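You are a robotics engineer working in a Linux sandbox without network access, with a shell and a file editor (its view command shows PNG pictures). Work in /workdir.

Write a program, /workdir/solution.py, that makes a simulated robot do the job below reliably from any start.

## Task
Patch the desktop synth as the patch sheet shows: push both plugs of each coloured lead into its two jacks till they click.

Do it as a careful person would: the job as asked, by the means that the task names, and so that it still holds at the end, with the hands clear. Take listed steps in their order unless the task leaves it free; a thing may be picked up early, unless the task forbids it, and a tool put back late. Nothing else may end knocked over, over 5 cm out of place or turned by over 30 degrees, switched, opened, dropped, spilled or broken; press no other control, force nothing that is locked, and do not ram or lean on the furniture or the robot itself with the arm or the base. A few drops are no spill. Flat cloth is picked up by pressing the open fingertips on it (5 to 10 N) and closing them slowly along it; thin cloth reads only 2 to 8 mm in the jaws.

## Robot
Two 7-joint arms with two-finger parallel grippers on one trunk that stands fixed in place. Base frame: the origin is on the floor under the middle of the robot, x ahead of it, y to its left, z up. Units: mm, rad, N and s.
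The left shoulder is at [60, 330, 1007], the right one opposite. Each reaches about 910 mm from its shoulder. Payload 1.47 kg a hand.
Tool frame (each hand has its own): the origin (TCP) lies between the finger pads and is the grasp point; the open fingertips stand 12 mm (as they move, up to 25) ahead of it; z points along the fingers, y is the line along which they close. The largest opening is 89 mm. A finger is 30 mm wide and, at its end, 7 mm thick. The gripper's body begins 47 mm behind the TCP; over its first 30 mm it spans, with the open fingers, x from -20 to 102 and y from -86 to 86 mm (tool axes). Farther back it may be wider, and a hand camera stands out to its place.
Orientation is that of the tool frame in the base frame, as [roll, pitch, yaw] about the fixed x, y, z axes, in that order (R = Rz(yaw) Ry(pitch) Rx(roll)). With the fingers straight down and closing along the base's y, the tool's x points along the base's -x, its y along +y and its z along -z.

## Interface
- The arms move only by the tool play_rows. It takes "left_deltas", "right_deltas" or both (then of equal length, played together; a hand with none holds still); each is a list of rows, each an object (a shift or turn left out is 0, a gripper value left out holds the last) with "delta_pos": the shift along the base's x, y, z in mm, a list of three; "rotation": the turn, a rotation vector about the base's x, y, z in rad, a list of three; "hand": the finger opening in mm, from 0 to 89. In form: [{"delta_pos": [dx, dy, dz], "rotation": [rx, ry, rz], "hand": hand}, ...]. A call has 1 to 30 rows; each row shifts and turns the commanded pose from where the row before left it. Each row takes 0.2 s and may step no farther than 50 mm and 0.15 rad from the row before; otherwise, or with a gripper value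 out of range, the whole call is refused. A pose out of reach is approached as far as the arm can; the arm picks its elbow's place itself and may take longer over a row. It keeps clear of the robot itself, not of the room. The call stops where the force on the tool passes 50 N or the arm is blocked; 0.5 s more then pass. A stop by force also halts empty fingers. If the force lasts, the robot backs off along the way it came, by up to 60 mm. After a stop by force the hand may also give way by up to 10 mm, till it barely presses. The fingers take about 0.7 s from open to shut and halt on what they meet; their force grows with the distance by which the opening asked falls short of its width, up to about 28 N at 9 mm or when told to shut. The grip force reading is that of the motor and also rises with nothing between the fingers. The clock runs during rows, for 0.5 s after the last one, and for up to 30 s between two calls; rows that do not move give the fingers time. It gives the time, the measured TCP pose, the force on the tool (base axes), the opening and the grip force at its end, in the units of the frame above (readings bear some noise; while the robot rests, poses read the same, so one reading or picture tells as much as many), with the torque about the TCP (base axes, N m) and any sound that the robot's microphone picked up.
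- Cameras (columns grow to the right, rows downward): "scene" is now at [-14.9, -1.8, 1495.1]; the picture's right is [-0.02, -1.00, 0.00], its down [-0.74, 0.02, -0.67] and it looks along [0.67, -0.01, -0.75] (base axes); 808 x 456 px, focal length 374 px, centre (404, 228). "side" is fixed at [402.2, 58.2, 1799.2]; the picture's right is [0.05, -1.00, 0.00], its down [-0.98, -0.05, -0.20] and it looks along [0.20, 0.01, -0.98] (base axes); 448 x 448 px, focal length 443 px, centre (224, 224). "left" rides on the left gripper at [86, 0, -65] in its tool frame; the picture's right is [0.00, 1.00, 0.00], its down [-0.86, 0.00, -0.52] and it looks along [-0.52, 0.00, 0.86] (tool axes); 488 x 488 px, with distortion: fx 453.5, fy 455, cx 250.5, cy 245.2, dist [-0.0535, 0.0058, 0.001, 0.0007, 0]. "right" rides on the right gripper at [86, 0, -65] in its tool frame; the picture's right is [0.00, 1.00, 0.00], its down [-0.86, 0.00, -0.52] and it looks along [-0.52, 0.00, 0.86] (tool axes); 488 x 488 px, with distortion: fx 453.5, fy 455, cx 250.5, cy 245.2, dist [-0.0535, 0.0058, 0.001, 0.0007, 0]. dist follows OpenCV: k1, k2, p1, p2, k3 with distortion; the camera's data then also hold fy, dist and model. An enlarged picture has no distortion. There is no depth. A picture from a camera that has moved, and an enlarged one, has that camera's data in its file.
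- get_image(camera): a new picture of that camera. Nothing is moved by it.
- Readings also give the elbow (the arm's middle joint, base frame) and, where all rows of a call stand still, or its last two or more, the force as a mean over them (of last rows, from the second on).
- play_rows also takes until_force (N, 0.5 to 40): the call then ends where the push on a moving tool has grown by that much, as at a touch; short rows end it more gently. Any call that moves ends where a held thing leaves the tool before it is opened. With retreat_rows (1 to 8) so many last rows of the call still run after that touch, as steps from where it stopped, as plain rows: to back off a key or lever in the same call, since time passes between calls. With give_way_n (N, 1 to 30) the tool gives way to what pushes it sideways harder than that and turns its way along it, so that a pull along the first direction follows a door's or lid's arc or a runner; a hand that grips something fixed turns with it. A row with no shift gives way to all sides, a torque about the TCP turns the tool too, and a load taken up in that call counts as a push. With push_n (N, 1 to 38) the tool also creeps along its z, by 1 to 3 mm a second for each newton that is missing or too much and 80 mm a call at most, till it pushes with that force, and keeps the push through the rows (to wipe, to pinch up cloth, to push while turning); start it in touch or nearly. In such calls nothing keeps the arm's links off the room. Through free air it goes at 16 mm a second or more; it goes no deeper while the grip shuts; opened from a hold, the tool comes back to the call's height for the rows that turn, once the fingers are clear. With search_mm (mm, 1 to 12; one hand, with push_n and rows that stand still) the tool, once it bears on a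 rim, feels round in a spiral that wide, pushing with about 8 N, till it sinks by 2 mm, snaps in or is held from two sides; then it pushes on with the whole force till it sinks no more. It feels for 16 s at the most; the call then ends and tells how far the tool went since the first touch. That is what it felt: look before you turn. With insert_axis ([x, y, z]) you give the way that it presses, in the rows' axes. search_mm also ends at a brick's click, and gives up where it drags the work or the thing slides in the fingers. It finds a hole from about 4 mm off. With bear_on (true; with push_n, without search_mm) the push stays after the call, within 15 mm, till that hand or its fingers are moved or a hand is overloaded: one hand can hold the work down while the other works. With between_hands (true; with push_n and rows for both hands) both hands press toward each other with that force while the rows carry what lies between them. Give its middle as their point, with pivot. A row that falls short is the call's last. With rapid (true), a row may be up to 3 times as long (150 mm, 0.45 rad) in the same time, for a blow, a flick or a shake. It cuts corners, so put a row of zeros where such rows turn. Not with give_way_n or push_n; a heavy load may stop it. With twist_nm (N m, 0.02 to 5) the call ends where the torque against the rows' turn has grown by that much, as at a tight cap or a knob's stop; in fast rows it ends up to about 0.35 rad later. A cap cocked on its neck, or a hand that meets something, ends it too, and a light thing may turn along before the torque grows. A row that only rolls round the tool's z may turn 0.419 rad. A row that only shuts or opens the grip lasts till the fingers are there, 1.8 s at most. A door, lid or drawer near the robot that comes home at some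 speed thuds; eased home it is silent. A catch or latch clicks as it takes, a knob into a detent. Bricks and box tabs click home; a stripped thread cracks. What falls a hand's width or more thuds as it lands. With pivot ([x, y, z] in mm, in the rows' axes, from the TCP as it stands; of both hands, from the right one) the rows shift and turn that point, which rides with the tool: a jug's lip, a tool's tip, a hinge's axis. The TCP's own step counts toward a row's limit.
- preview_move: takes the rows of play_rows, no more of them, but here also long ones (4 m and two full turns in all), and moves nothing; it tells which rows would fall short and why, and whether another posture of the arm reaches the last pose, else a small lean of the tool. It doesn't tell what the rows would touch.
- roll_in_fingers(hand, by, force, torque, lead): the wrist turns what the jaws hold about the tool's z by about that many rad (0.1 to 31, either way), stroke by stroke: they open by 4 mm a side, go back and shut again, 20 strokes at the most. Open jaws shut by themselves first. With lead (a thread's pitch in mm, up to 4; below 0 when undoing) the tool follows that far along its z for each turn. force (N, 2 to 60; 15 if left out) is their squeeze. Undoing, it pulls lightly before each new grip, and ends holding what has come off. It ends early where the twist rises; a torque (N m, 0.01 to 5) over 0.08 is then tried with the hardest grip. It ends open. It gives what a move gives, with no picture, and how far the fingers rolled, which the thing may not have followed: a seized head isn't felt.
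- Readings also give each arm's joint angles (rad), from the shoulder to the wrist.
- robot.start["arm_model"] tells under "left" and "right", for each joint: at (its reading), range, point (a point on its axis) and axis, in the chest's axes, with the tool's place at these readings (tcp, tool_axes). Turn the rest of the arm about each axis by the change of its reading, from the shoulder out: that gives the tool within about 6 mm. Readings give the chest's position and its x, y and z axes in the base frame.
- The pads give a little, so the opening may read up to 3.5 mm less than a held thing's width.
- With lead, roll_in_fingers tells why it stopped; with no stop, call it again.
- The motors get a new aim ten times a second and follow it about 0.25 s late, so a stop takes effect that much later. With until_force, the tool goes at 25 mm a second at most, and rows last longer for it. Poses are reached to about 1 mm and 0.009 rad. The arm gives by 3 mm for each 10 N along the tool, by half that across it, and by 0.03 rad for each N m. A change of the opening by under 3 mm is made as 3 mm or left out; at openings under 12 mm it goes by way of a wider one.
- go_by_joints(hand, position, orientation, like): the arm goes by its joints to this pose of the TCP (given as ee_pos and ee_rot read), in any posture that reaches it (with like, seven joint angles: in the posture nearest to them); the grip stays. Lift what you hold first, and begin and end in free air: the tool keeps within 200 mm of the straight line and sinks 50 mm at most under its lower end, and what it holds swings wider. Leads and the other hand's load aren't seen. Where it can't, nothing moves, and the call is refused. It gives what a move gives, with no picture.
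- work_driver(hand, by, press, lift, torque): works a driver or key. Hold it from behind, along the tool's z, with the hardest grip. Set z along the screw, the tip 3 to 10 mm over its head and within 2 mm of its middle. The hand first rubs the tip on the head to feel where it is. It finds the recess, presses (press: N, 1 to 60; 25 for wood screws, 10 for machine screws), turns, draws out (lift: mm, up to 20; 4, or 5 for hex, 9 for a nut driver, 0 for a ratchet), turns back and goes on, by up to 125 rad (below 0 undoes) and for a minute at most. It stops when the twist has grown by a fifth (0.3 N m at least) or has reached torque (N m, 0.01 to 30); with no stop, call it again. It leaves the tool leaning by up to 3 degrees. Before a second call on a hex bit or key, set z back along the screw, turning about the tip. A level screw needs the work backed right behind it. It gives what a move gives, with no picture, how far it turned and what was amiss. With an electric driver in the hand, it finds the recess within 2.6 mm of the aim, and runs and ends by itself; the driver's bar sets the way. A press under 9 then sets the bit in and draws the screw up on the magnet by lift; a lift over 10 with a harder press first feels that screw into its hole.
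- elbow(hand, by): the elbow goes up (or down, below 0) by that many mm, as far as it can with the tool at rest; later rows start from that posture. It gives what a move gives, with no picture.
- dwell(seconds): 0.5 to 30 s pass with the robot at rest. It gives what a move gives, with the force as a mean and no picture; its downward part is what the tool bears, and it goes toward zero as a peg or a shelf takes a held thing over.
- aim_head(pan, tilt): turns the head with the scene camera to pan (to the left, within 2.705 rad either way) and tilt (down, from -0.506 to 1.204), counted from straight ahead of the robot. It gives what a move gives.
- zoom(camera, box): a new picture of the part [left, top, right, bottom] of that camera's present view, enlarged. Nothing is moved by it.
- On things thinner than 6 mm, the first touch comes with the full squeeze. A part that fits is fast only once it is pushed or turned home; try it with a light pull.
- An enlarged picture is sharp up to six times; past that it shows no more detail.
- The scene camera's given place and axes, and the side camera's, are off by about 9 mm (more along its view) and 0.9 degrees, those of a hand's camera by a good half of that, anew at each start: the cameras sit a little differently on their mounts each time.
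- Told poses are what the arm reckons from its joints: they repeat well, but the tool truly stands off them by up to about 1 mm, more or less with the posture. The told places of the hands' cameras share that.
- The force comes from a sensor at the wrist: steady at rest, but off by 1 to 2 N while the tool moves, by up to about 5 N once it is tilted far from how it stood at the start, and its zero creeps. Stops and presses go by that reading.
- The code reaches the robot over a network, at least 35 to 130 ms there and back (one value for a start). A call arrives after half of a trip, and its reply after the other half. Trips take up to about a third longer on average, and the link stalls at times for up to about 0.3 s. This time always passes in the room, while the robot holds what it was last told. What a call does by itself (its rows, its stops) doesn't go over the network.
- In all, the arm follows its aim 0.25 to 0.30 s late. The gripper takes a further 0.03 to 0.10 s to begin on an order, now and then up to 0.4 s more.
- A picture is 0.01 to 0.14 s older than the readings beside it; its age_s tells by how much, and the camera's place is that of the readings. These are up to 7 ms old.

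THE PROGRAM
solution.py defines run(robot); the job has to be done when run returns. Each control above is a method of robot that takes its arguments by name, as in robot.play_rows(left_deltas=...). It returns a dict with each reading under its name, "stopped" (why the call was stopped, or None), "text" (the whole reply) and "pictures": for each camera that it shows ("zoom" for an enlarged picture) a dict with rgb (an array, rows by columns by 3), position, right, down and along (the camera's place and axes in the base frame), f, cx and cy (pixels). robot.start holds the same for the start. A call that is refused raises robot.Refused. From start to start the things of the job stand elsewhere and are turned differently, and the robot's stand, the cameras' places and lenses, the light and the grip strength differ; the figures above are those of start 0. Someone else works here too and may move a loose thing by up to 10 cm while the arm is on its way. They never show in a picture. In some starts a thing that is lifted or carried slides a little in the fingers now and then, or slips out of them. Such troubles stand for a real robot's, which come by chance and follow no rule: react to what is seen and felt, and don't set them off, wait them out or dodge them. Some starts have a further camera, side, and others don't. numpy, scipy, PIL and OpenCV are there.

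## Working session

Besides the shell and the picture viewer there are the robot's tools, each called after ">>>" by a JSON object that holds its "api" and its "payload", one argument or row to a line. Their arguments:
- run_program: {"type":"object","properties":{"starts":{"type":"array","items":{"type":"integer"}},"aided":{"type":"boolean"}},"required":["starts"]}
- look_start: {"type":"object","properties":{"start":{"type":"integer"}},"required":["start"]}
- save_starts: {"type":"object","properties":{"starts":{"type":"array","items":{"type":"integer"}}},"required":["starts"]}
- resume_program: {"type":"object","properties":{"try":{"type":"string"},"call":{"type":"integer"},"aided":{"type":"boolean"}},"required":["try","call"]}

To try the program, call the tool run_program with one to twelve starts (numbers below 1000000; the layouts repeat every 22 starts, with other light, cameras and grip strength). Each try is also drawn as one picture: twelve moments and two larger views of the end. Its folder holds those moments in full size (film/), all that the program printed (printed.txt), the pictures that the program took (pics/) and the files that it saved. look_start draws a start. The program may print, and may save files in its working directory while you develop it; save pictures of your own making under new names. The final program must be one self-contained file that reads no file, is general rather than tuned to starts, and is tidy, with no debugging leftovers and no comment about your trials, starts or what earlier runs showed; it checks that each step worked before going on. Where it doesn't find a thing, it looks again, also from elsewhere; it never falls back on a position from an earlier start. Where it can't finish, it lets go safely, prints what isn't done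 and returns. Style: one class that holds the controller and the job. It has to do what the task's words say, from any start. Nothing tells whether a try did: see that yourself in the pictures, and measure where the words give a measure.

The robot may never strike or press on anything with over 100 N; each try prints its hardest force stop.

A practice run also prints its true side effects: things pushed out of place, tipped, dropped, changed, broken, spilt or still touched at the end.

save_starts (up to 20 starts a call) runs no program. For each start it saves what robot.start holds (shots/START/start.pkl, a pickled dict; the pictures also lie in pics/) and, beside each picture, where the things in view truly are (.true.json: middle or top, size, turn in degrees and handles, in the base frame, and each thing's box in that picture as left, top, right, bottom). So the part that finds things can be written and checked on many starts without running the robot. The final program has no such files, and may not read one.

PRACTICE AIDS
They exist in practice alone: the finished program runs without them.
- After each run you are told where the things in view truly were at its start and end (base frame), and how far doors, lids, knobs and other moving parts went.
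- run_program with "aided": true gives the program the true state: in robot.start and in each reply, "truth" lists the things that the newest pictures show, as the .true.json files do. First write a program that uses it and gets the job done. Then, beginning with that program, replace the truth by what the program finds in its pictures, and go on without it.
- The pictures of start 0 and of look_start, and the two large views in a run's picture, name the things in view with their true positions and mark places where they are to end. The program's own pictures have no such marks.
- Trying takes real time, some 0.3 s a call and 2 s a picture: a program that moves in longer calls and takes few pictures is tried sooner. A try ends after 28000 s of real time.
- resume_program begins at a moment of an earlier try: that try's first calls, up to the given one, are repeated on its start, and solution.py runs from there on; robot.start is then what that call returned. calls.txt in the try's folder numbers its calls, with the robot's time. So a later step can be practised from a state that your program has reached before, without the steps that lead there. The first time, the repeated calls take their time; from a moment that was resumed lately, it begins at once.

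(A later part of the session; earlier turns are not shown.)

```bash
cd /workdir && cat src/e_plan.py src/f_act.py src/g_job.py src/y_dbg.py src/z_run.py build.sh
```

```text
    # ---- planning a grasp ----

    @staticmethod
    def grasp(plug, side, slant, gap, depth, flipped=False):
        """The grasp from one side with the fingers at slant (degrees) to the plug, the camera at its cord end.

        The fingertips end gap short of the shoulder and reach depth past the plug's axis.
        """
        sine, cosine = np.sin(np.radians(slant)), np.cos(np.radians(slant))
        rotation = frame(plug.axis * cosine - side * sine, (-plug.axis * sine - side * cosine) * (-1 if flipped else 1))
        position = (plug.shoulder - plug.axis * (gap + FINGER_HALF * sine + FINGER_TIP * cosine)
                    + side * (FINGER_HALF * abs(cosine) + FINGER_TIP * sine - depth))
        return Grasp(position, rotation, side, Plug((plug.shoulder - position) @ rotation, plug.axis @ rotation))

    @staticmethod
    def contact(held):
        """The length of barrel that lies between the pads."""
        x, _, z = (held.shoulder - np.arange(0.25, BARREL, 0.5)[:, None] * held.axis).T
        return 0.5 * np.count_nonzero((abs(x) < FINGER_HALF) & (z < FINGER_TIP) & (z > -12))

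    @staticmethod
    def holding(held, shoulder, axis, side):
        """The tool pose that puts the held plug at this place, with the hand on this side of it."""
        rotation = frame(axis, side) @ frame(held.axis, -UP).T
        return shoulder - rotation @ held.shoulder, rotation

    def upright(self, held, jack, height, bearing):
        """The tool pose, pointing along bearing, that holds the shoulder at this height over a jack."""
        return self.holding(held, self.place(JACKS[jack]) + UP * height, -UP, -heading(bearing))

    def insertion(self, hand, held, jack):
        """The cheapest (cost, bearing) at which the held plug can be set into a jack, or None."""
        reach = self.place(JACKS[jack]) - self.shoulder(hand)
        natural = (np.arctan2(reach[1], reach[0]) + self.synth[3]) / 2
        options = []
        for offset in np.radians([0, -12, 12, -25, 25, -40, 40, -55, 55]):
            room = self.room(*self.upright(held, jack, 16, natural + offset))
            if room > 1.5:
                options.append((abs(offset) * 3 + max(0, 8 - room) * 0.3, natural + offset))
        for cost, bearing in sorted(options):
            if all(self.reaches(hand, *self.upright(held, jack, height, bearing)) for height in (12, 80)):
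                return cost, bearing
        return None

    def clutter(self, views, grasp):
        """The share of the fingertips' room that every view shows taken by some lead."""
        tips = np.array([(x, sign * y, z) for x in range(-15, 16, 5) for y in (9, 12, 15, 18, 21)
                         for sign in (-1, 1) for z in (FINGER_TIP, FINGER_TIP - 5)])
        points = grasp.position + tips @ grasp.rotation.T
        for view in views:
            view.setdefault("leads", np.max([self.mask(view, colour) for colour in COLOURS], 0))
        return np.min([sample(view["leads"], project(view, points)[0]) for view in views], 0).mean() if views else 0

    def grasps(self, plug, slants, flips, views):
        """The (cost, grasp) pairs that keep the hand clear of everything, cheapest first."""
        level = abs(plug.axis[2]) < 0.1
        top = frame(plug.axis, UP if abs(plug.axis[2]) < 0.97 else -heading(self.synth[3]))
        found = []
        for roll in np.radians([0, -7, 7] if level else [0, -15, 15, -30, 30, -50, 50, -70, 70, -90, 90, -120, 120, -150, 150, 180]):
            side = top[:, 0] * np.cos(roll) + top[:, 1] * np.sin(roll)
            for slant, gap, flipped in itertools.product(slants, (4, -1, -6), flips):
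                for depth in (16, 12, 9, 7, 5.5, 4):
                    grasp = self.grasp(plug, side, slant, gap, depth, flipped)
                    gaps = self.clearances(grasp.position + self.hull @ grasp.rotation.T)
                    if gaps[:8].min() > (0.2 if level else 2) and gaps[8:].min() > 3:
                        break
                else:
                    continue
                contact = self.contact(grasp.held)
                if contact >= 8 and all(self.room(grasp.position + side * back, grasp.rotation) > 4 for back in (20, 45)):
                    cost = (0.35 * max(0, 15 - contact) + 0.6 * max(0, 5.5 - depth) + 0.5 * (gap < 3) + abs(roll)
                            + 0.25 * max(0, 10 - gaps[24:].min()) + 25 * self.clutter(views, grasp) + flipped)
                    found.append((cost, grasp))
        return sorted(found, key=lambda option: option[0])

    def can_take(self, hand, grasp):
        return all(self.reaches(hand, grasp.position + grasp.side * back, grasp.rotation) for back in (0, 50))

    def plan_insertion(self, hand, plugs, jack, views=()):
        """The best (cost, plug, grasp) with which this arm can take one of the plugs to the jack, or None."""
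        best, insertions = None, {}
        slants = (42, 50, 57, 65) if jack >= 8 else (50, 57, 65, 72, 79)
        for plug in plugs:
            for cost, grasp in self.grasps(plug, slants, (False,), views)[:60]:
                if best is not None and cost >= best[0]:
                    break
                key = tuple(np.round(grasp.held.shoulder, 1))
                if key not in insertions:
                    insertions[key] = self.insertion(hand, grasp.held, jack)
                if insertions[key] and (best is None or cost + insertions[key][0] < best[0]) and self.can_take(hand, grasp):
                    best = (cost + insertions[key][0], plug, grasp)
        return best

    def plan_shift(self, hand, plugs, views=()):
        """The best (cost, plug, grasp) with which this arm can take one of the plugs at all, or None."""
        options = [(cost, plug, grasp) for plug in plugs
                   for cost, grasp in self.grasps(plug, (90, 78, 102, 65, 115, 50, 130), (False, True), views)[:80]]
        return next((option for option in sorted(options, key=lambda option: option[0]) if self.can_take(hand, option[2])), None)

    # ---- handling a plug ----

    def observe(self, colour, centre):
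        """Looks at a place from two sides; the loose plugs of this colour there, and the views."""
        views = []
        for ahead, aside in ((24, 14), (6, -14), (30, -16), (10, 18)):
            view = self.look(centre, 235, ahead, aside)
            views += [view] if view else []
            if len(views) < 2:
                continue
            found = self.find_plugs(views[-2:], colour, centre, 105, self.table)
            self.log("found", colour, [(round(float(s), 2), self.local(p.shoulder).round(1), p.axis) for s, p in found])  #dbg
            taken = self.place(JACKS[sorted(self.seated)])
            plugs = [plug for score, plug in found
                     if score > 0.74 and np.all(np.linalg.norm(taken - plug.shoulder, axis=1) > 10)]
            if plugs or not self.glimpse(views[-1], colour):
                return plugs, views[-2:]
        return [], views

    def glimpse(self, view, colour):
        return self.mask(view, colour).sum() > 500

    def take(self, colour, plug, grasp, views):
        """Closes the fingers on a plug, after a last look from close by."""
        self.travel(grasp.position + grasp.side * 45, grasp.rotation, opening=AJAR)
        close = self.picture()
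        score, seen = self.fit_resting(views + [close], colour, plug, self.table)
        near = self.likeness(close, colour, seen.shoulder - seen.axis * BARREL / 2, seen.axis)
        self.log("close", score, near, seen.shoulder - plug.shoulder, seen.axis - plug.axis)  #dbg
        if near < 0.6 or np.linalg.norm(seen.shoulder - plug.shoulder) > 4:
            raise Setback("the plug is no longer where it was")
        spin = np.cross(plug.axis, seen.axis)
        rotation = turn(spin * [0, 0, 1]) @ grasp.rotation
        middle, moved = (p.shoulder - p.axis * BARREL / 2 for p in (plug, seen))
        position = moved + turn(spin * [0, 0, 1]) @ (grasp.position - middle)
        self.move(position + grasp.side * 14, rotation, step=15)
        on_table = (position + self.hull[:8] @ rotation.T)[:, 2].min() < self.table + 3
        if not self.move(position - UP * 3 * on_table, step=2.5, until_force=3):
            self.shift(grasp.side * 1.2)
        short = (self.pose(self.hand)[0] - position) @ grasp.side
        self.log("touch", short, self.force())  #dbg
        if short > 4:
            self.shift(grasp.side * 45)
            raise Setback("the fingers met something above the plug")
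        self.grip(0)
        position, rotation = self.pose(self.hand)
        self.held = Plug((seen.shoulder - position) @ rotation * [1, 0, 1], unit(seen.axis @ rotation * [1, 0, 1]))
        self.log("grip", self.width(), self.held.shoulder, np.degrees(np.arctan2(self.held.axis[0], self.held.axis[2])), self.contact(self.held))  #dbg
        if not self.holds():
            self.let_go(grasp.side * 45)
            raise Setback("the fingers did not close on the barrel alone")

    def holds(self):
        return 12.3 < self.width() < 15.6

    def let_go(self, retreat):
        self.aim[self.hand] = self.pose(self.hand)[0], self.aim[self.hand][1]
        self.grip(AJAR)
        self.held = None
        self.shift(retreat, step=15)

    def check_hold(self, colour):
        """Makes sure that the plug is still in the fingers, and notes if it has slid."""
        if not self.holds():
            raise Setback("the plug slipped out of the fingers")
        view = self.picture()
        position, rotation = self.pose(self.hand)
        expected = Plug(position + rotation @ self.held.shoulder, rotation @ self.held.axis)

        def prior(plug):
            shift, lean = (plug.shoulder - expected.shoulder) @ rotation, (plug.axis - expected.axis) @ rotation
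            return np.append(shift * [0.5, 1, 0.5], lean * [12, 60, 12])

        score, plug = self.fit_plug([view], colour, expected, prior)
        self.log("in hand", score, (plug.shoulder - expected.shoulder) @ rotation, (plug.axis - expected.axis) @ rotation)  #dbg
        return view

    def carry(self, waypoints, rotation, gently):
        """Leads the held plug's shoulder through waypoints while the tool turns to this rotation.

        Each waypoint comes with the share of the turn that is done by then.
        """
        hand = self.hand
        position, turned = self.aim[hand]
        last = self.posture(hand, waypoints[-1][0] - rotation @ self.held.shoulder, rotation)
        if last is None:
            raise Setback("the end of the way is out of reach")
        first = self.joints(hand)
        start, done, path = position + turned @ self.held.shoulder, 0.0, []
        for point, share in waypoints:
            count = 1 + int(max(np.linalg.norm(point - start) / 30, (share - done) * abs(last - first).max() / 0.1))
            for t in np.linspace(0, 1, count + 1)[1:]:
                part = done + (share - done) * t
                now = turned if part == 0 else rotation if part == 1 else self.forward(hand, first + (last - first) * part)[1]
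                path.append((self.within_reach(start + (point - start) * t - now @ self.held.shoulder, now), now))
            start, done = point, share
        self.log("carry room", min(self.room(*pose) for pose in path[2:]), len(path))  #dbg
        if not self.play(path, step=30, **({"until_force": 9} if gently else {})):
            raise Setback("the lead caught on something")

    def within_reach(self, position, rotation):
        """The position, drawn toward the shoulder as far as the arm needs."""
        inward = unit((self.shoulder(self.hand) - position) * [1, 1, 0])
        for back in (0, 10, 20, 35, 50, 70, -20, -40):
            if self.posture(self.hand, position + inward * back, rotation) is not None:
                return position + inward * back
        return position

    def lifted(self, side, height):
        """The waypoints that take the held plug off its place and up to this height."""
        position, rotation = self.aim[self.hand]
        clear = position + rotation @ self.held.shoulder + side * 30
        return [(clear, 0.0), (clear + UP * max(0, height - clear[2]), 0.0)]

    def round_synth(self, side):
        """The waypoints that lift a whole lead and bring it round to the front of the synth."""
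        waypoints = self.lifted(side, self.table + 225)
        u, v, w = self.local(waypoints[-1][0])
        if v > -110:
            waypoints.append((self.place([u - np.clip(u, -20, 20), -130, w]), 0.0))
        return waypoints

    def bring(self, jack, side, bearing):
        """Carries the held plug to above a jack, so that the lead's other end stays in front of the synth."""
        rotation = self.upright(self.held, jack, 0, bearing)[1]
        u, v, _ = JACKS[jack]
        if jack < 8:
            waypoints = self.round_synth(side)
            start, _, height = self.local(waypoints[-1][0])
            aside = np.clip(start - u, -70, 70)
            waypoints += [(self.place([u + aside * 1.5, -150, height]), 1.0), (self.place([u + aside * 1.3, -150, 115]), 1.0),
                          (self.place([u + aside * 0.4, -100, 62]), 1.0), (self.place([u, 0, 50]), 1.0)]
        else:
            waypoints = self.lifted(side, self.table + 85)
            start, _, _ = self.local(waypoints[-1][0])
            waypoints += [(self.place([(start + u) / 2, -65, 84]), 1.0), (self.place([u, 10, 84]), 1.0),
                          (self.place([u, v, 72]), 1.0), (self.place([u, v, 50]), 1.0)]
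        self.carry(waypoints, rotation, gently=jack >= 8)

    def lay(self, colour, side, jack):
        """Puts the held plug down in front of the synth, along the rows, where it can be taken for the jack."""
        tethered = jack >= 8
        anchor = JACKS[self.patch[colour][0]][0]
        others = [self.spine(plug, -130) for name, plugs in self.loose.items() if name != colour for plug in plugs]
        position, rotation = self.aim[self.hand]
        present = rotation @ self.held.axis
        options = []
        for u, v, angle in itertools.product((-70, -35, 0, 35, 70), (-105, -125), np.radians([-115, -90, 90, 115])):
            axis = heading(self.synth[3] + angle)
            plug = Plug(self.place([anchor + u, v, RADIUS - SYNTH_HEIGHT]) + axis * BARREL / 2, axis)
            crowd = max([0] + [45 - cdist(self.spine(plug, -70), other).min() for other in others])
            outward = self.local(plug.shoulder + axis * 20)[0] - self.local(plug.shoulder)[0]
            cost = 0.15 * crowd + np.arccos(np.clip(axis @ present, -1, 1)) + abs(u) / 70 + tethered * (outward * u < 0)
            options.append((cost, plug))
        for _, plug in sorted(options, key=lambda option: option[0]):
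            position, rotation = self.holding(self.held, plug.shoulder, plug.axis, UP)
            lowest = (position + self.hull @ rotation.T)[:, 2].min()
            position = position + UP * max(0, self.table + 1 - lowest)
            if (self.room(position + UP * 6, rotation) > 4 and self.can_take(self.hand, Grasp(position, rotation, UP, None))
                    and any(self.plan_insertion(hand, [plug], jack) for hand in HANDS)):
                break
        else:
            raise Setback("there is no place to put the plug down")
        self.log("lay at", self.local(plug.shoulder), plug.axis)  #dbg
        shoulder = position + rotation @ self.held.shoulder
        if tethered:
            waypoints = self.lifted(side, self.table + 45) + [(shoulder + UP * 45, 1.0)]
        else:
            waypoints = self.round_synth(side)
            behind = shoulder - unit(synth_axes(self.synth[3])[:, 0] * (plug.axis @ synth_axes(self.synth[3])[:, 0])) * 130
            waypoints += [(behind + UP * 215, 1.0), (behind + UP * 150, 1.0), (shoulder + UP * 45, 1.0)]
        self.carry(waypoints + [(shoulder + UP * 12, 1.0)], rotation, gently=tethered)
        if not self.shift(-UP * 15, step=2.5, until_force=3):
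            self.shift(UP * 1.2)
        self.let_go(UP * 50)
        self.loose[colour] = [plug]

    def height(self, jack):
        """How far the held plug's shoulder stands above the panel."""
        position, rotation = self.pose(self.hand)
        return (position + rotation @ self.held.shoulder)[2] - self.synth[2]

    def enter(self, jack, bearing, offset):
        """Dabs the pin round the jack until it drops into the hole; the offset at which it did."""
        ahead, aside = heading(bearing), heading(bearing + np.pi / 2)
        spots = [(a, 0) for a in (0, 2, -2, 4, -4)] + [(a, b) for a in (1, -1, 3, -3) for b in (1.9, -1.9)]
        spots += [(a, 0) for a in (6, -6, 8, -8, 10, -10)] + [(a, b) for a in (5, -5) for b in (1.9, -1.9)]
        for a, b in spots:
            spot = offset + ahead * a + aside * b
            position, rotation = self.upright(self.held, jack, 0, bearing)
            self.move(position + spot + UP * 34, rotation, step=8)
            self.move(position + spot + UP * 21, step=2, until_force=3.5)
            height = self.height(jack)
            self.log("peck", a, b, height, self.force())  #dbg
            if not self.holds():
                raise Setback("the plug slipped out of the fingers")
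            if height < 24.5:
                return spot
            self.shift(UP * (34 - height), step=8)
        raise Setback("the pin did not find the hole")

    def press(self, jack, lowest):
        """Pushes the held plug down, at most to this height of its shoulder; True once it has clicked."""
        rest = self.force()[2]
        while self.height(jack) > lowest and self.force()[2] - rest < 38:
            steps = np.clip((self.height(jack) - lowest) / 2, 1.5, 4)
            going = self.play([(self.aim[self.hand][0] - UP * steps, self.aim[self.hand][1])] * 2, step=2)
            self.log("press", self.height(jack), self.force(), self.heard)  #dbg
            if "snap" in self.heard or "click" in self.heard:
                return True
            if not going or not self.holds():
                break
        return False

    def ease(self):
        """Takes the push off the plug."""
        position, rotation = self.aim[self.hand]
        self.move(np.append(position[:2], self.pose(self.hand)[0][2]), rotation, step=5)

    def lowest(self):
        """The least height of the held plug's shoulder at which the hand is clear, straight down from here."""
        position, rotation = self.pose(self.hand)
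        height = self.height(None)
        drops = np.arange(0, height + 2.6, 0.5)
        clear = [self.room(position - UP * drop, rotation) > 0.9 for drop in drops] + [False]
        return height - drops[max(clear.index(False) - 1, 0)]

    def regrip(self, jack, bearing):
        """Takes the plug that stands in the jack anew, higher up, so that it can be pushed home."""
        position, rotation = self.pose(self.hand)
        shoulder = position + rotation @ self.held.shoulder
        foot = shoulder * [1, 1, 0] + UP * self.synth[2]
        present = np.degrees(np.arccos(self.held.axis[2]))
        for slant, gap in itertools.product((min(present, 60), 50, 42, 35, 28, 70), (6, 9)):
            grasp = self.grasp(Plug(shoulder, -UP), -heading(bearing), slant, gap, 17)
            home = grasp.position + foot - shoulder
            if self.room(home - UP * 1.5, grasp.rotation) > 2 and self.reaches(self.hand, home, grasp.rotation):
                break
        else:
            raise Setback("there is no room to push the plug home")
        self.log("regrip", slant, gap)  #dbg
        self.grip(20)
        self.move(grasp.position, grasp.rotation, step=8)
        self.grip(0)
        self.held = grasp.held
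        if not self.holds():
            raise Setback("the plug was not gripped anew")

    def insert(self, colour, jack, bearing):
        """Sets the held plug into the jack below it and pushes until it clicks."""
        view = self.check_hold(colour)
        numbers, places = self.find_jacks(view, self.synth, span=8.0)
        offset = np.median(places - self.place(JACKS[numbers]), 0) if len(numbers) > 1 else np.zeros(3)
        self.log("hover", numbers, offset @ synth_axes(self.synth[3]))  #dbg
        self.enter(jack, bearing, np.zeros(3))
        lowest = self.lowest()
        clicked = self.press(jack, lowest if lowest < -1 else max(lowest + 1.5, 8))
        self.ease()
        if not clicked:
            self.regrip(jack, bearing)
            clicked = self.press(jack, -2.5)
            self.ease()
        rotation = self.aim[self.hand][1]
        self.let_go(-rotation[:, 2] * 45 + UP * 20)
        if not clicked:
            raise Setback("the plug did not click")
        self.seated.add(jack)

    # ---- the job ----

    def places(self, colour, jack):
        """Where to look for a loose plug of this colour, the likeliest place first."""
        known = self.loose.get(colour, [])
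        places = [np.mean([plug.shoulder - plug.axis * BARREL / 2 for plug in known], 0)] if known else []
        if jack >= 8:
            u = JACKS[self.patch[colour][0]][0]
            return places + [self.place(p) for p in ((u, -85, -30), (u - 90, -85, -30), (u + 90, -85, -30), (u, 30, 10))]
        height = RADIUS - SYNTH_HEIGHT
        spots = [(u, -125, height) for u in (0, -150, 150, -300, 300)] + [(u, v, height) for u in (-300, 300) for v in (20, 130)]
        return places + [self.place(spot) for spot in spots + [(-90, 30, 10), (90, 30, 10)]]

    def hands_for(self, colour, jack, place):
        """The arms in the order in which they are tried for a plug near this place."""
        def cost(hand):
            plan = self.plan_insertion(hand, self.loose.get(colour, []), jack)
            far = [np.linalg.norm((point - self.shoulder(hand))[:2]) for point in (place, self.place(JACKS[jack]))]
            return max(far[0], far[1] - 130) + (-200 if plan else 0) - 40 * (hand == self.hand)
        return sorted(HANDS, key=cost)

    def fetch(self, colour, jack):
        """Finds and takes a plug of this colour; its grasp and whether that one suits the jack."""
        for place in self.places(colour, jack):
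            self.use(self.hands_for(colour, jack, place)[0])
            plugs, views = self.observe(colour, place)
            if plugs:
                break
        else:
            self.loose[colour] = []
            raise Setback("no loose plug was found")
        self.loose[colour] = plugs
        self.widen(plugs)
        other = HANDS[1 - HANDS.index(self.hand)]
        plan = self.plan_insertion(self.hand, plugs, jack, views)
        direct = plan is not None
        if not direct and not self.plan_insertion(other, plugs, jack, views):
            plan = self.plan_shift(self.hand, plugs, views)
        if plan is None:
            self.use(other)
            plugs, views = self.observe(colour, plugs[0].shoulder)
            plan = self.plan_insertion(self.hand, plugs, jack, views)
            direct = plan is not None
            plan = plan or self.plan_shift(self.hand, plugs, views)
        if plan is None:
            raise Setback("the plug lies where the fingers cannot take it")
        cost, plug, grasp = plan
        self.log("plan", self.hand, "direct" if direct else "shift", cost, self.local(plug.shoulder), grasp.side, grasp.held.shoulder, np.degrees(np.arccos(grasp.held.axis[2])))  #dbg
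        self.take(colour, plug, grasp, views)
        self.loose[colour] = []
        return grasp, direct

    def connect(self, colour, jack):
        """One go at getting a plug of this colour into the jack, or to where the next go can."""
        grasp, direct = self.fetch(colour, jack)
        insertion = self.insertion(self.hand, self.held, jack) if direct else None
        if insertion is None:
            self.lay(colour, grasp.side, jack)
        else:
            self.bring(jack, grasp.side, insertion[1])
            self.insert(colour, jack, insertion[1])

    def recover(self):
        """Frees the hand after a setback."""
        if self.hand is None:
            return
        if self.held is not None:
            self.let_go(UP * 40)

    def work(self):
        for hand in HANDS:
            position, rotation = self.parking(hand)
            self.swing(hand, position, rotation, self.posture(hand, position, rotation))
        self.find_synth()
        self.find_patch()
        self.use(self.nearer_hand(self.synth[:3]))
        self.use(None)
        self.survey()

        def depth(colour):
            return np.mean([self.local(plug.shoulder)[1] + abs(self.local(plug.shoulder)[0]) / 3 for plug in self.loose[colour]] or [500])

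        for colour in sorted(self.patch, key=depth):
            for jack in self.patch[colour]:
                for _ in range(4):
                    if jack not in self.seated and (jack < 8 or self.patch[colour][0] in self.seated):
                        self.log("==== ", colour, jack)  #dbg
                        try:
                            self.connect(colour, jack)
                        except Setback as setback:
                            self.log("SETBACK", colour, jack, setback)  #dbg
                            self.head_picture(self.place([(u, v, 0) for u in (-300, 300) for v in (-200, 200)]))  #dbg
                            self.recover()
        self.use(None)
        self.head_picture(self.place([(u, v, 0) for u in (-300, 300) for v in (-200, 200)]))  #dbg

    def run(self):
        try:
            self.work()
        except Setback as setback:
            print(f"Stopped: {setback}.")
        missing = [f"{colour} ({'front' if jack < 8 else 'back'} row)"
                   for colour, jacks in self.patch.items() for jack in jacks if jack not in self.seated]
        print("Not plugged in: " + ", ".join(missing) if missing else "All leads are patched.")

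    def log(self, *items):  #dbg
        np.set_printoptions(precision=2, suppress=True, linewidth=200)  #dbg
        with open("log.txt", "a") as f:  #dbg
            print("%7.1f #%d" % (self.state["time_s"], CALLS[0]), *[round(float(i), 2) if isinstance(i, (float, np.floating)) else i for i in items], file=f)  #dbg
  #dbg
    def trace(self, hand, goal, rows, options):  #dbg
        notes = [l[:170] for l in self.state["text"].splitlines() if not l.startswith(("time_s", "left_", "right_", "chest", "head pan", "stopped in row", "stops so far", "left joints", "right joints"))]  #dbg
        odd = notes or (self.state["stopped"] and "until_force" not in options)  #dbg
        self.log("  NOTE" if odd else "   .", hand[0], rows, options, "off", self.pose(hand)[0] - goal, "F", self.state[hand + "_wrist_force"], "q", self.joints(hand), (self.state["stopped"] or "")[:90], notes)  #dbg
  #dbg

def run(robot):
    robot = Counted(robot)  #dbg
    Patcher(robot).run()
CALLS = [0]  #dbg
class Counted:  #dbg
    def __init__(self, robot): self.r, self.start, self.Refused = robot, robot.start, robot.Refused  #dbg
    def __getattr__(self, name):  #dbg
        def call(**k):  #dbg
            CALLS[0] += 1  #dbg
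            return getattr(self.r, name)(**k)  #dbg
        return call  #dbg
#!/bin/bash
# dev build keeps the #dbg lines; "final" strips them
cd /workdir
if [ "$1" = final ]; then cat src/*.py | grep -v '#dbg$' > solution.py; else cat src/*.py > solution.py; fi
python3 -m py_compile solution.py
```

```bash
cd /workdir && ./build.sh && echo ok
```

```text
ok
```

>>> {"api": "run_program", "payload": {
  "starts": [0]
}}

```text
start 0: the program ran to its end; ended at 1148 s after 824 calls; force stops 0; side effects: ws pink lead a on the floor; ws pink lead b on the floor; picture: runs/011_start0/film.png
truly, at the start (base frame, mm): red patch lead middle [769.0, -237.0, 733.0]; red patch plug middle [682.0, -211.0, 737.0], turned -45.0 degrees; red patch plug middle [680.0, -255.0, 737.0], turned 68.0 degrees; orange patch lead middle [820.0, 361.0, 733.0]; orange patch plug middle [733.0, 390.0, 737.0], turned -66.0 degrees; orange patch plug middle [730.0, 346.0, 737.0], turned 21.0 degrees; yellow patch lead middle [567.0, -243.0, 733.0]; yellow patch plug middle [583.0, -153.0, 737.0], turned -12.0 degrees; yellow patch plug middle [539.0, -157.0, 737.0], turned -41.0 degrees; green patch lead middle [586.0, 274.0, 733.0]; green patch plug middle [537.0, 197.0, 737.0], turned -2.0 degrees; green patch plug middle [579.0, 184.0, 737.0], turned 146.0 degrees; blue patch lead middle [810.0, 272.0, 733.0]; blue patch plug middle [721.0, 286.0, 737.0], turned -68.0 degrees; blue patch plug middle [725.0, 242.0, 737.0], turned 78.0 degrees; purple patch lead middle [541.0, -117.0, 733.0]
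truly, at the end (base frame, mm): red patch lead middle [737.0, 106.0, 858.0]; red patch plug middle [735.0, 161.0, 794.0], turned 160.0 degrees; red patch plug middle [680.0, 80.0, 793.0], turned -174.0 degrees; orange patch lead middle [820.0, 361.0, 733.0]; orange patch plug middle [733.0, 390.0, 737.0], turned -66.0 degrees; orange patch plug middle [730.0, 346.0, 737.0], turned 21.0 degrees; yellow patch lead middle [563.0, -253.0, 733.0]; yellow patch plug middle [565.0, -163.0, 737.0], turned -12.0 degrees; yellow patch plug middle [549.0, -169.0, 737.0], turned -155.0 degrees; green patch lead middle [713.0, -48.0, 825.0]; green patch plug middle [672.0, -46.0, 794.0], turned 159.0 degrees; green patch plug middle [724.0, -7.0, 794.0], turned -135.0 degrees; blue patch lead middle [726.0, -19.0, 855.0]; blue patch plug middle [677.0, 38.0, 794.0], turned 172.0 degrees; blue patch plug middle [719.0, -91.0, 795.0], turned -172.0 degrees; purple patch lead middle [710.0, -76.0, 829.0]
Not plugged in: orange (front row), orange (back row), yellow (front row), yellow (back row), pink (front row), pink (back row)
```

View /workdir/runs/011_start0/film.png

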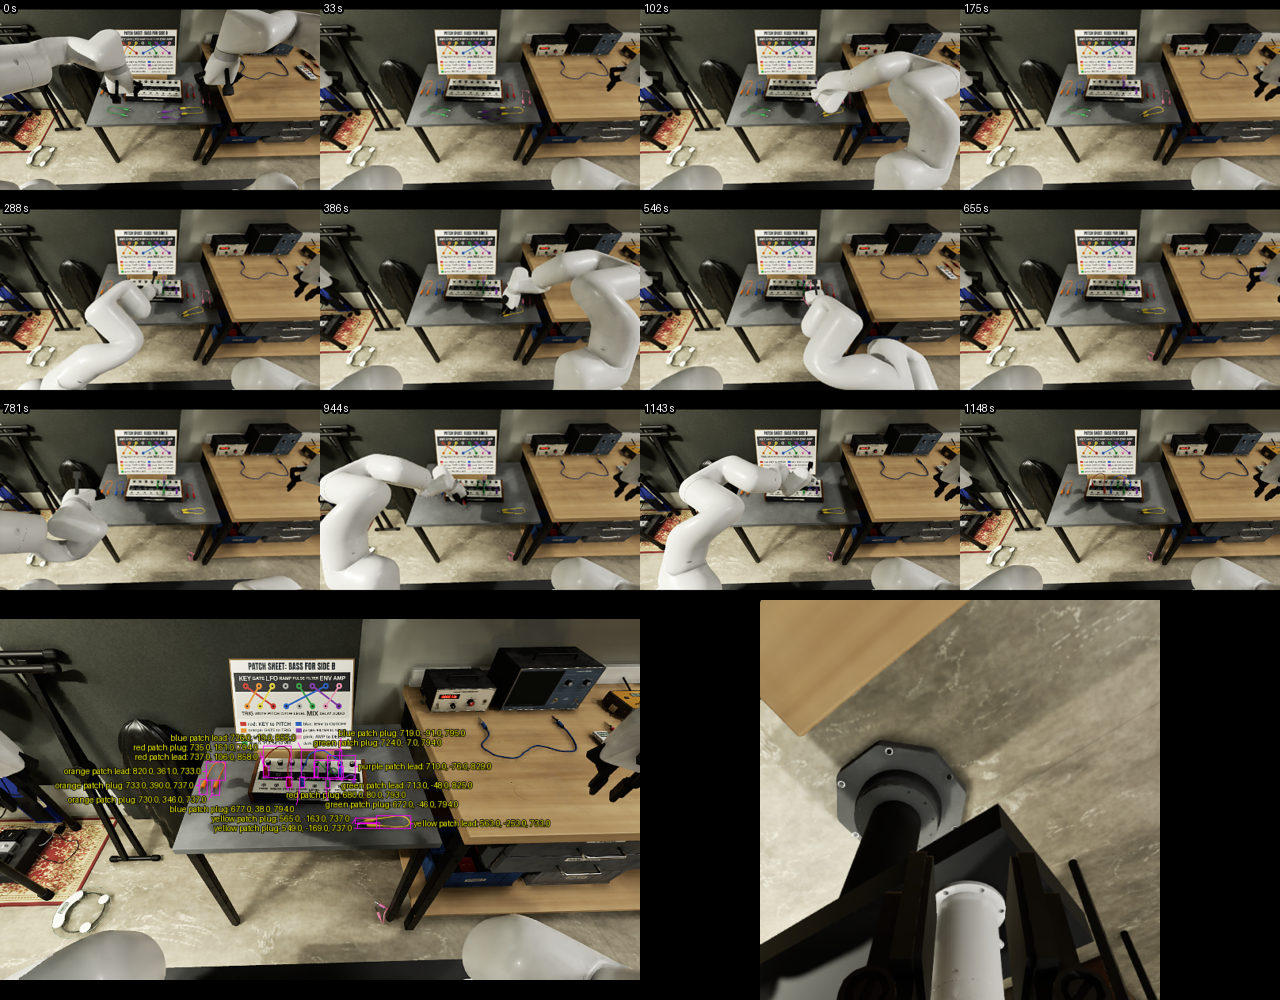

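```bash
cd /workdir && grep -v '   \.' runs/011_start0/log.txt | cut -c1-230 | grep -v " press " | head -230
```

```text
    7.5 #5 synth 0.86 [667.15  24.3  800.    -0.06]
    7.5 #7 patch {'red': (2, 8), 'orange': (0, 9), 'yellow': (1, 10), 'green': (5, 12), 'blue': (3, 14), 'purple': (7, 13), 'pink': (6, 15)}
   12.0 #9 jacks 16 [677.69  17.83 785.74  -0.07] [ 0. -0. -0. -0.  0. -0.] 0.06
   13.8 #11 jacks 15 [674.72  16.87 785.4   -0.07] [-0.03  0.37 -0.6  -0.01  0.01  0.  ] 0.06
   16.4 #13 jacks 10 [672.43  18.2  787.12  -0.08] [-0.16  2.7  -2.91 -0.    0.01  0.01] 0.07
   21.8 #17 jacks 13 [672.85  18.25 788.1   -0.08] [-0.36  2.12 -3.78 -0.    0.01  0.  ] 0.07
   23.6 #19 jacks 11 [673.16  18.39 788.48  -0.07] [-0.47  1.82 -4.1  -0.    0.01  0.  ] 0.08
   25.7 #21 REFUSED [ 0.52  0.35  0.02  2.46  0.   -0.96 -0.01] [ 0.1   0.54  0.24  1.54  0.87  0.83 -1.28]
   30.6 #24 jacks 7 [673.65  18.27 788.67  -0.07] [-0.06  1.36 -4.04 -0.    0.    0.  ] 0.12
   32.9 #27 survey red [(0.97, array([271.,  30., -51.])), (0.94, array([225.,  26., -51.])), (0.68, array([ 463., -216.,  -51.])), (0.55, array([219., 143., -51.]))]
   32.9 #27 survey orange [(0.84, array([-385.,   28.,  -51.])), (0.82, array([-344.,   31.,  -51.])), (0.7, array([ 321., -199.,  -51.])), (0.66, array([442.,  11., -51.]))]
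   32.9 #27 survey yellow [(1.0, array([170., -73., -51.])), (0.97, array([ 177., -122.,  -51.])), (0.62, array([402., 138., -51.])), (0.58, array([453., 153., -51.]))]
   32.9 #27 survey green [(0.97, array([-164., -108.,  -51.])), (0.97, array([-174., -151.,  -51.])), (0.47, array([-304., -121.,  -51.]))]
   32.9 #27 survey blue [(0.9, array([-278.,   25.,  -51.])), (0.86, array([-239.,   34.,  -51.])), (0.67, array([ 412., -105.,  -51.])), (0.65, array([ 412., -183.,  -51.]))]
   32.9 #27 survey purple [(0.97, array([  51., -109.,  -51.])), (0.92, array([  57., -153.,  -51.])), (0.54, array([133., -89., -51.]))]
   32.9 #27 survey pink [(0.95, array([369., -32., -51.])), (0.8, array([324., -26., -51.])), (0.58, array([379.,  47., -51.])), (0.56, array([325.,  55., -51.]))]
   32.9 #27 ====  purple 7
   36.0 #29 jacks 15 [675.06  19.28 786.58  -0.07] [-0. -0.  0. -0.  0. -0.] 0.03
   37.7 #31 jacks 14 [675.03  18.61 786.81  -0.07] [ 0.06  0.03 -0.47 -0.    0.    0.  ] 0.04
   40.1 #33 jacks 6 [673.92  20.27 787.33  -0.07] [-1.88  0.13 -0.93 -0.    0.    0.  ] 0.05
   45.6 #37 jacks 10 [673.62  19.76 787.44  -0.08] [-1.93  0.57 -1.26 -0.    0.    0.01] 0.07
   47.5 #39 jacks 14 [674.    20.27 788.48  -0.07] [-2.52 -0.06 -2.28  0.    0.   -0.  ] 0.11
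   50.6 #41 jacks 10 [674.33  20.35 788.41  -0.07] [-2.19 -0.17 -2.09  0.    0.   -0.  ] 0.14
   64.0 #47 found purple [(1.0, array([  58.7, -113.3,  -51.3]), array([-0.01,  1.  , -0.  ])), (1.0, array([  62.3, -156.9,  -51.1]), array([-0.,  1., -0.]))]
   64.0 #47 plan right direct 0.0 [  58.66 -113.26  -51.25] [-0.  0.  1.] [-18.88   0.    25.98] 79.0
   68.9 #50 close 1.0 1.0 [ 0.05  0.07 -0.32] [-0. -0. -0.]
   73.2 #53 touch -0.05 [ 0.  -0.5 -0.4]
   74.1 #54 grip 14.1 [-19.01   0.    25.97] -78.97 25.0
   74.1 #54 carry room 52.12 37
   84.8 #57 in hand 0.6 [-0.36 -0.73  0.65] [-0.   -0.   -0.01]
   84.8 #57 hover [5, 7, 12, 13, 14] [0.22 0.3  0.  ]
   88.0 #59 peck 0 0 20.03 [ 0.6 -2.4 -0.1]
   98.1 #69 regrip 60 6
  105.7 #76   NOTE r 2 {} off [-0.75 -0.09  5.07] F [-3.4, -2.1, 9.4] q [ 0.25  0.5   0.11  2.04 -2.66  0.5   2.77]  ['heard: snap']
  109.0 #79 ====  purple 13
  116.8 #84 found purple [(1.0, array([147.1,   0.4,  -0.1]), array([ 0.,  0., -1.])), (0.96, array([150.3, -61.8, -36.4]), array([-0.58,  0.4 , -0.71]))]
  116.8 #84 plan right direct 1.02 [150.31 -61.84 -36.36] [-0.79 -0.06  0.61] [-4.45 -0.   33.15] 42.0
  121.3 #87 close 0.9 0.75 [ 0.01 -0.03 -0.05] [ 0. -0. -0.]
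  125.1 #89 touch -0.03 [-0.2 -0.5 -0.7]
  126.0 #90 grip 14.1 [-4.6  -0.   33.46] -41.61 18.0
  126.0 #90 carry room 31.9 21
  138.7 #92 in hand 0.85 [-0.6  -0.1  -0.52] [-0.02  0.   -0.01]
  138.7 #92 hover [3, 4] [-0.03 -0.1   0.  ]
  141.8 #94 peck 0 0 21.45 [ 2.8 -0.8 -0.1]
  156.1 #108 regrip 41.61 6
  166.9 #118   NOTE r 2 {} off [-0.27 -0.04 15.23] F [-10.5, -5.6, 18.0] q [ 0.69  0.74 -0.39  1.77 -0.71 -0.07  1.05]  ['heard: snap']
  170.8 #121 ====  green 5
  186.6 #130 found green [(1.0, array([-162.5, -151.1,  -52.1]), array([-0.31, -0.95, -0.  ])), (0.99, array([-151.9, -108.3,  -52.2]), array([-0.31, -0.95, -0.  ]))]
  186.6 #130 plan left direct 0.0 [-162.46 -151.06  -52.1 ] [-0. -0.  1.] [-18.88   0.    25.98] 79.0
  192.5 #133 close 1.0 1.0 [-0.52  0.4   0.91] [-0.  0. -0.]
  196.8 #136 touch -0.89 [-0.4  0.   0. ]
  197.8 #137 grip 14.1 [-18.9   -0.    25.14] -78.87 26.0
  197.8 #137 carry room 44.61 36
  209.7 #140 in hand 0.66 [0.98 0.93 0.13] [ 0.02 -0.01  0.07]
  209.7 #140 hover [5, 11, 12] [ 0.22 -0.52  0.  ]
  212.7 #142 peck 0 0 21.0 [1.2 0.8 0.5]
  227.9 #157 regrip 60 6
  237.9 #166   NOTE l 2 {} off [-0.45 -0.08 13.3 ] F [-6.7, 3.7, 18.4] q [-1.78 -1.17  2.11  1.91 -0.26 -0.57  1.21]  ['heard: snap']
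  241.3 #169 ====  green 12
  250.2 #175 found green [(0.95, array([ 45.2, -65.7, -36. ]), array([-0.69,  0.17, -0.7 ])), (0.76, array([63.2,  0.3, -0.1]), array([ 0.01, -0.  , -1.  ]))]
  250.2 #175 plan left direct 0.5 [ 45.2  -65.69 -35.97] [-0.68  0.17  0.71] [-9.07  0.   32.29] 57.0
  254.9 #178 close 0.95 0.95 [-0.35  0.22  0.49] [-0.    0.    0.01]
  258.0 #180 touch -0.26 [ 0.   0.  -0.1]
  259.1 #181 grip 14.1 [-9.69 -0.   32.21] -57.48 16.0
  259.1 #181 carry room 24.64 21
  273.0 #183 in hand 0.8 [-1.02  0.31  0.88] [-0.01 -0.   -0.01]
  273.0 #183 hover [10, 11, 12] [-0.08 -0.43  0.  ]
  276.0 #185 peck 0 0 20.55 [1.  2.  0.4]
  288.0 #197 regrip 50 6
  298.9 #206   NOTE l 2 {} off [0.62 0.07 6.88] F [-3.4, 2.7, 8.8] q [ 0.92  0.91 -0.65  1.71 -0.65 -0.29  1.13]  ['heard: snap']
  302.1 #209 ====  yellow 1
  317.7 #216 found yellow [(1.0, array([ 191.4, -139.8,  -50.6]), array([-0.27,  0.96, -0.  ])), (1.0, array([ 187.9, -121.4,  -50.6]), array([-0.51,  0.86,  0.  ]))]
  317.7 #216 plan right direct 3.8 [ 187.9  -121.37  -50.56] [ 0. -0.  1.] [-19.17  -0.    24.51] 79.0
  322.2 #219 close 1.0 1.0 [ 0.16  0.06 -0.43] [-0. -0. -0.]
  326.0 #222 touch 8.18 [-0.2 -0.3 -0.2]
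  326.9 #223 SETBACK yellow 1 the fingers met something above the plug
  326.9 #225 ====  yellow 1
  337.7 #231 found yellow [(1.0, array([ 191.3, -139.4,  -54.1]), array([-0.25,  0.94, -0.23])), (0.98, array([ 187.9, -121.2,  -50.6]), array([-0.51,  0.86,  0.  ]))]
  337.7 #231 plan right direct 3.84 [ 187.94 -121.22  -50.58] [ 0. -0.  1.] [-19.17   0.    24.51] 79.0
  342.6 #234 close 0.99 1.0 [0.   0.03 0.06] [-0. -0. -0.]
  346.4 #237 touch 7.81 [ 0.1 -0.8 -0.2]
  347.4 #238 SETBACK yellow 1 the fingers met something above the plug
  347.4 #240 ====  yellow 1
  357.4 #245 found yellow [(1.0, array([ 191.3, -139.6,  -50.9]), array([-0.27,  0.96, -0.  ])), (0.97, array([ 187.9, -121.4,  -50.6]), array([-0.51,  0.86,  0.  ]))]
  357.4 #245 plan right direct 3.7 [ 187.85 -121.36  -50.62] [ 0. -0.  1.] [-19.17   0.    24.51] 79.0
  362.0 #248 close 0.98 1.0 [ 0.09  0.09 -0.52] [ 0.  0. -0.]
  365.7 #251 touch 8.71 [-0.4 -0.5 -0.6]
  366.8 #252 SETBACK yellow 1 the fingers met something above the plug
  366.8 #254 ====  yellow 1
  377.6 #260 found yellow [(1.0, array([ 191.2, -139.5,  -51.7]), array([-0.27,  0.96, -0.  ])), (0.98, array([ 187.7, -121.1,  -51.6]), array([-0.51,  0.86, -0.  ])), (0.86, array([ 208. , -137.4,  -10.5]), array([-0.13,  0.18,  
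  377.6 #260 plan right direct 3.68 [ 187.68 -121.12  -51.64] [-0.  0.  1.] [-18.88   0.    25.98] 79.0
  382.4 #263 close 0.99 1.0 [-0.04 -0.02  0.41] [ 0.  0. -0.]
  386.2 #266 touch 6.72 [-0.2 -0.2 -0.4]
  387.2 #267 SETBACK yellow 1 the fingers met something above the plug
  387.2 #269 ====  pink 6
  395.9 #275 found pink [(0.97, array([373.5, -38.1, -59.9]), array([-0.86, -0.02, -0.51])), (0.97, array([327. , -36.2, -51.7]), array([-0.99,  0.17,  0.  ]))]
  395.9 #275 plan right direct 0.1 [326.99 -36.19 -51.68] [ 0. -0.  1.] [-18.88   0.    25.98] 79.0
  400.9 #278 close 0.99 1.0 [-0.11  0.26  0.64] [ 0.  0. -0.]
  405.3 #281 touch -0.68 [-0.5 -0.3  0. ]
  406.2 #282 grip 14.1 [-19.     0.    25.72] -78.98 26.0
  406.2 #282 carry room 19.61 46
  417.0 #285 in hand 0.76 [-0.07 -0.54  0.71] [ 0.01 -0.    0.05]
  417.0 #285 hover [4, 6, 11, 15] [2.24 2.2  0.  ]
  419.7 #287 peck 0 0 29.77 [ 0.4 -0.7  0.3]
  422.8 #290 peck 2 0 29.61 [ 0.6 -0.6 -0.2]
  425.8 #293 peck -2 0 29.53 [ 0.9 -0.6  0.3]
  428.8 #296 peck 4 0 29.47 [ 0.5 -0.6  0.1]
  431.9 #299 peck -4 0 29.49 [ 0.6 -0.7  0.2]
  435.0 #302 peck 1 1.9 29.53 [ 0.8 -0.3  0.2]
  438.1 #305 peck 1 -1.9 27.78 [ 0.8 -1.  -0.4]
  441.2 #308 peck -1 1.9 29.42 [ 0.8 -1.  -0.1]
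  444.3 #311 peck -1 -1.9 29.13 [ 0.9 -0.5 -0.3]
  447.4 #314 peck 3 1.9 29.54 [ 0.7 -0.7  0. ]
  450.6 #317 peck 3 -1.9 27.44 [ 0.4 -1.  -0.2]
  453.6 #320 peck -3 1.9 29.68 [ 0.7 -0.7 -0.1]
  456.7 #323 peck -3 -1.9 29.42 [ 0.5 -0.5 -0.5]
  460.0 #326 peck 6 0 29.44 [ 0.2 -0.7  0.4]
  463.3 #329 peck -6 0 29.42 [ 0.4 -0.6  0.2]
  466.7 #332 peck 8 0 29.43 [ 0.1 -0.5  0.1]
  470.2 #335 peck -8 0 29.63 [ 0.8 -0.4  0.3]
  473.7 #338 peck 10 0 29.58 [ 0.5 -0.6  0. ]
  477.5 #341 peck -10 0 29.29 [ 0.4 -0.5  0.2]
  480.8 #344 peck 5 1.9 29.44 [ 0.6 -0.4  0.2]
  483.9 #347 peck 5 -1.9 29.19 [ 0.  -0.3  0.1]
  487.3 #350 peck -5 1.9 29.33 [ 0.7 -0.5  0. ]
  490.4 #353 peck -5 -1.9 29.33 [ 0.7 -0.5  0.4]
  491.1 #354 SETBACK pink 6 the pin did not find the hole
  493.4 #358 ====  pink 6
  504.4 #364 found pink []
  518.0 #372 found pink []
  530.9 #378 found pink [(1.0, array([151.7, -61.1, -36.3]), array([-0.63,  0.32, -0.71]))]
  530.9 #378 plan right direct 1.22 [151.73 -61.09 -36.27] [-0.77 -0.17  0.61] [-9.21 -0.   23.4 ] 72.0
  535.7 #381 close 1.0 1.0 [ 0.24  0.18 -0.17] [ 0.01  0.   -0.01]
  538.7 #383 touch 0.24 [ 0.5 -0.5 -0.6]
  539.7 #384 grip 14.1 [-9.28  0.   23.93] -71.24 25.5
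  539.7 #384 carry room 13.58 27
  547.0 #387 in hand 0.7 [1.71 0.2  3.13] [0.04 0.03 0.1 ]
  547.0 #387 hover [4, 6, 11, 15] [2.24 1.66 0.  ]
  549.8 #389 peck 0 0 29.2 [ 0.2 -0.7  0.2]
  553.0 #392 peck 2 0 28.92 [ 0.3 -0.6 -0.2]
  556.1 #395 peck -2 0 28.92 [-0.1 -0.5 -0.1]
  559.3 #398 peck 4 0 29.26 [ 0.2 -0.4  0.2]
  562.6 #401 peck -4 0 29.26 [ 0.6 -0.5  0.1]
  565.6 #404 peck 1 1.9 29.16 [ 0.7 -0.2  0.1]
  569.1 #407 peck 1 -1.9 27.3 [ 0.4 -1.9  0. ]
  572.2 #410 peck -1 1.9 29.02 [ 0.6 -0.4  0.4]
  575.4 #413 peck -1 -1.9 28.7 [ 1.2 -0.5 -0.1]
  578.5 #416 peck 3 1.9 29.36 [ 0.2 -0.6  0.1]
  581.8 #419 peck 3 -1.9 27.32 [ 0.1 -1.7  0.1]
  584.8 #422 peck -3 1.9 29.32 [ 0.6 -0.2  0. ]
  587.8 #425 peck -3 -1.9 29.1 [ 0.6 -0.7  0. ]
  591.1 #428 peck 6 0 29.24 [ 0.3 -0.7  0.1]
  594.6 #431 peck -6 0 29.34 [ 0.9 -0.3  0.2]
  598.0 #434 peck 8 0 29.32 [ 0.4 -0.5  0. ]
  601.2 #437 peck -8 0 28.96 [ 0.6 -0.7  0.1]
  604.7 #440 peck 10 0 29.04 [ 0.6 -0.2 -0.1]
  608.2 #443 peck -10 0 29.0 [ 0.5 -0.4  0.1]
  611.6 #446 peck 5 1.9 29.1 [ 0.8 -0.4  0. ]
  614.8 #449 peck 5 -1.9 28.4 [ 0.5 -0.5 -0.4]
  618.1 #452 peck -5 1.9 29.02 [ 1.  -0.4  0.1]
  621.2 #455 peck -5 -1.9 29.08 [ 0.6 -0.5  0.2]
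  622.0 #456 SETBACK pink 6 the pin did not find the hole
  624.3 #460 ====  pink 6
  636.1 #466 found pink []
  639.0 #468 found pink []
  643.4 #469   NOTE r 0 joints off [-0.32  0.58  0.3 ] F [0.2, -0.1, -0.4] q [-0.62 -0.36 -0.    2.03  0.    1.48 -0.  ]  ['heard: thud, thud, thud, thud']
  652.4 #475 found pink []
  665.9 #481 found pink []
  680.4 #489 found pink []
  689.4 #494 found pink []
  699.6 #501 found pink []
  708.8 #508 found pink []
  717.0 #513 found pink []
  722.9 #517 found pink []
  730.6 #522 found pink []
  740.8 #529 found pink []
  740.8 #529 SETBACK pink 6 no loose plug was found
  740.8 #531 ====  pink 6
  747.6 #537 found pink []
  759.5 #544 found pink []
  772.3 #550 found pink []
  772.3 #551 REFUSED [ 0.46 -0.   -0.01  2.51 -1.64  0.23  1.55] [-0.62 -0.36  0.    2.03  0.    1.47 -0.  ]
  789.6 #559 found pink []
  798.6 #564 found pink []
  809.1 #571 found pink []
  819.0 #578 found pink []
  827.3 #583 found pink []
  833.1 #587 found pink []
  840.6 #592 found pink []
  850.6 #599 found pink []
  850.6 #599 SETBACK pink 6 no loose plug was found
  850.6 #601 ====  red 2
  857.2 #605 found red [(1.0, array([229.8,  18.7, -50.9]), array([-1.  ,  0.04, -0.  ])), (1.0, array([273.7,  20.1, -51. ]), array([-1.  ,  0.04, -0.  ]))]
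  857.2 #605 plan right direct 2.42 [273.7   20.13 -50.98] [-0.01 -0.12  0.99] [-8.78  0.   25.55] 79.0
  861.2 #608 close 1.0 1.0 [ 0.   -0.01 -0.1 ] [-0. -0. -0.]
  867.2 #611 touch -0.88 [-0.1 -0.1 -0.2]
  868.3 #612 grip 14.1 [-9.12 -0.   24.58] -79.19 24.5
  868.3 #612 carry room 11.36 47
  879.2 #615 in hand 0.85 [-0.73 -0.95  1.4 ] [ 0.   -0.01  0.02]
  879.2 #615 hover [0, 2, 8, 11] [2.21 0.04 0.  ]
  881.8 #617 peck 0 0 28.35 [ 1.  -0.7  0.1]
  885.0 #620 peck 2 0 29.09 [ 0.5 -0.5 -0.2]
  888.1 #623 peck -2 0 29.11 [ 0.9 -0.5  0.1]
  891.2 #626 peck 4 0 29.21 [ 0.6 -0.1  0.3]
  894.3 #629 peck -4 0 29.31 [ 1.  -0.2 -0.1]
  897.3 #632 peck 1 1.9 29.35 [ 0.8  0.  -0.1]
  900.5 #635 peck 1 -1.9 27.61 [ 0.7 -0.6 -0.3]
  903.6 #638 peck -1 1.9 29.09 [ 0.6 -0.5  0.2]
  907.3 #641 peck -1 -1.9 23.21 [ 1.3 -0.6 -1. ]
  915.3 #649 regrip 60 6
  924.1 #657   NOTE r 3 {} off [-0.31 -0.05  7.28] F [-1.3, -4.4, 8.7] q [-1.83 -1.11  2.29  1.79  0.05 -0.39  0.86]  ['heard: snap']
  927.4 #660 ====  red 8
  937.4 #666 found red [(1.0, array([-50.8, -71.2, -37.8]), array([-0.59, -0.39, -0.7 ])), (1.0, array([-60.7,   0.8,  -1.3]), array([ 0.02, -0.01, -1.  ]))]
  937.4 #666 plan left direct 0.52 [-50.78 -71.24 -37.76] [-0.78  0.08  0.62] [-10.03  -0.    34.86] 42.0
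  941.4 #669 close 1.0 0.99 [-0.06 -0.06  0.35] [ 0.01 -0.   -0.01]
  944.4 #671 touch 0.35 [-0.8 -0.1  0.4]
  945.5 #672 grip 14.1 [-9.87 -0.   35.38] -41.59 16.0
  945.5 #672 carry room 48.86 16
  957.9 #674 in hand 0.5 [ 0.92 -0.13  0.74] [-0.17 -0.05 -0.2 ]
  957.9 #674 hover [9] [0. 0. 0.]
  961.0 #676 peck 0 0 20.65 [0.3 0.2 0.4]
  973.7 #687   NOTE l 3 {} off [ 1.59 -1.16 18.02] F [-8.6, 2.0, 22.6] q [ 0.45  0.69 -0.31  1.93 -0.49 -0.24  0.65]  ['heard: snap']
  978.1 #690 ====  blue 3
  988.8 #696 found blue [(0.97, array([-225.3,   28.3,  -50.4]), array([-1.  , -0.09,  0.  ])), (0.97, array([-268.3,   21.2,  -50.4]), array([-1.  , -0.09,  0.  ]))]
  988.8 #696 plan left direct 1.62 [-268.28   21.22  -50.43] [-0.01  0.12  0.99] [-8.78 -0.   25.55] 79.0
  993.0 #699 close 0.97 0.95 [-0.01  0.16 -0.64] [-0.  0. -0.]
  997.2 #702 touch -0.27 [-0.7 -0.2  0.5]
  998.2 #703 grip 14.1 [-8.48  0.   25.23] -78.91 23.0
  998.2 #703 carry room 12.82 51
 1010.9 #706 in hand 0.71 [0.46 1.06 0.04] [-0.    0.01 -0.  ]
```

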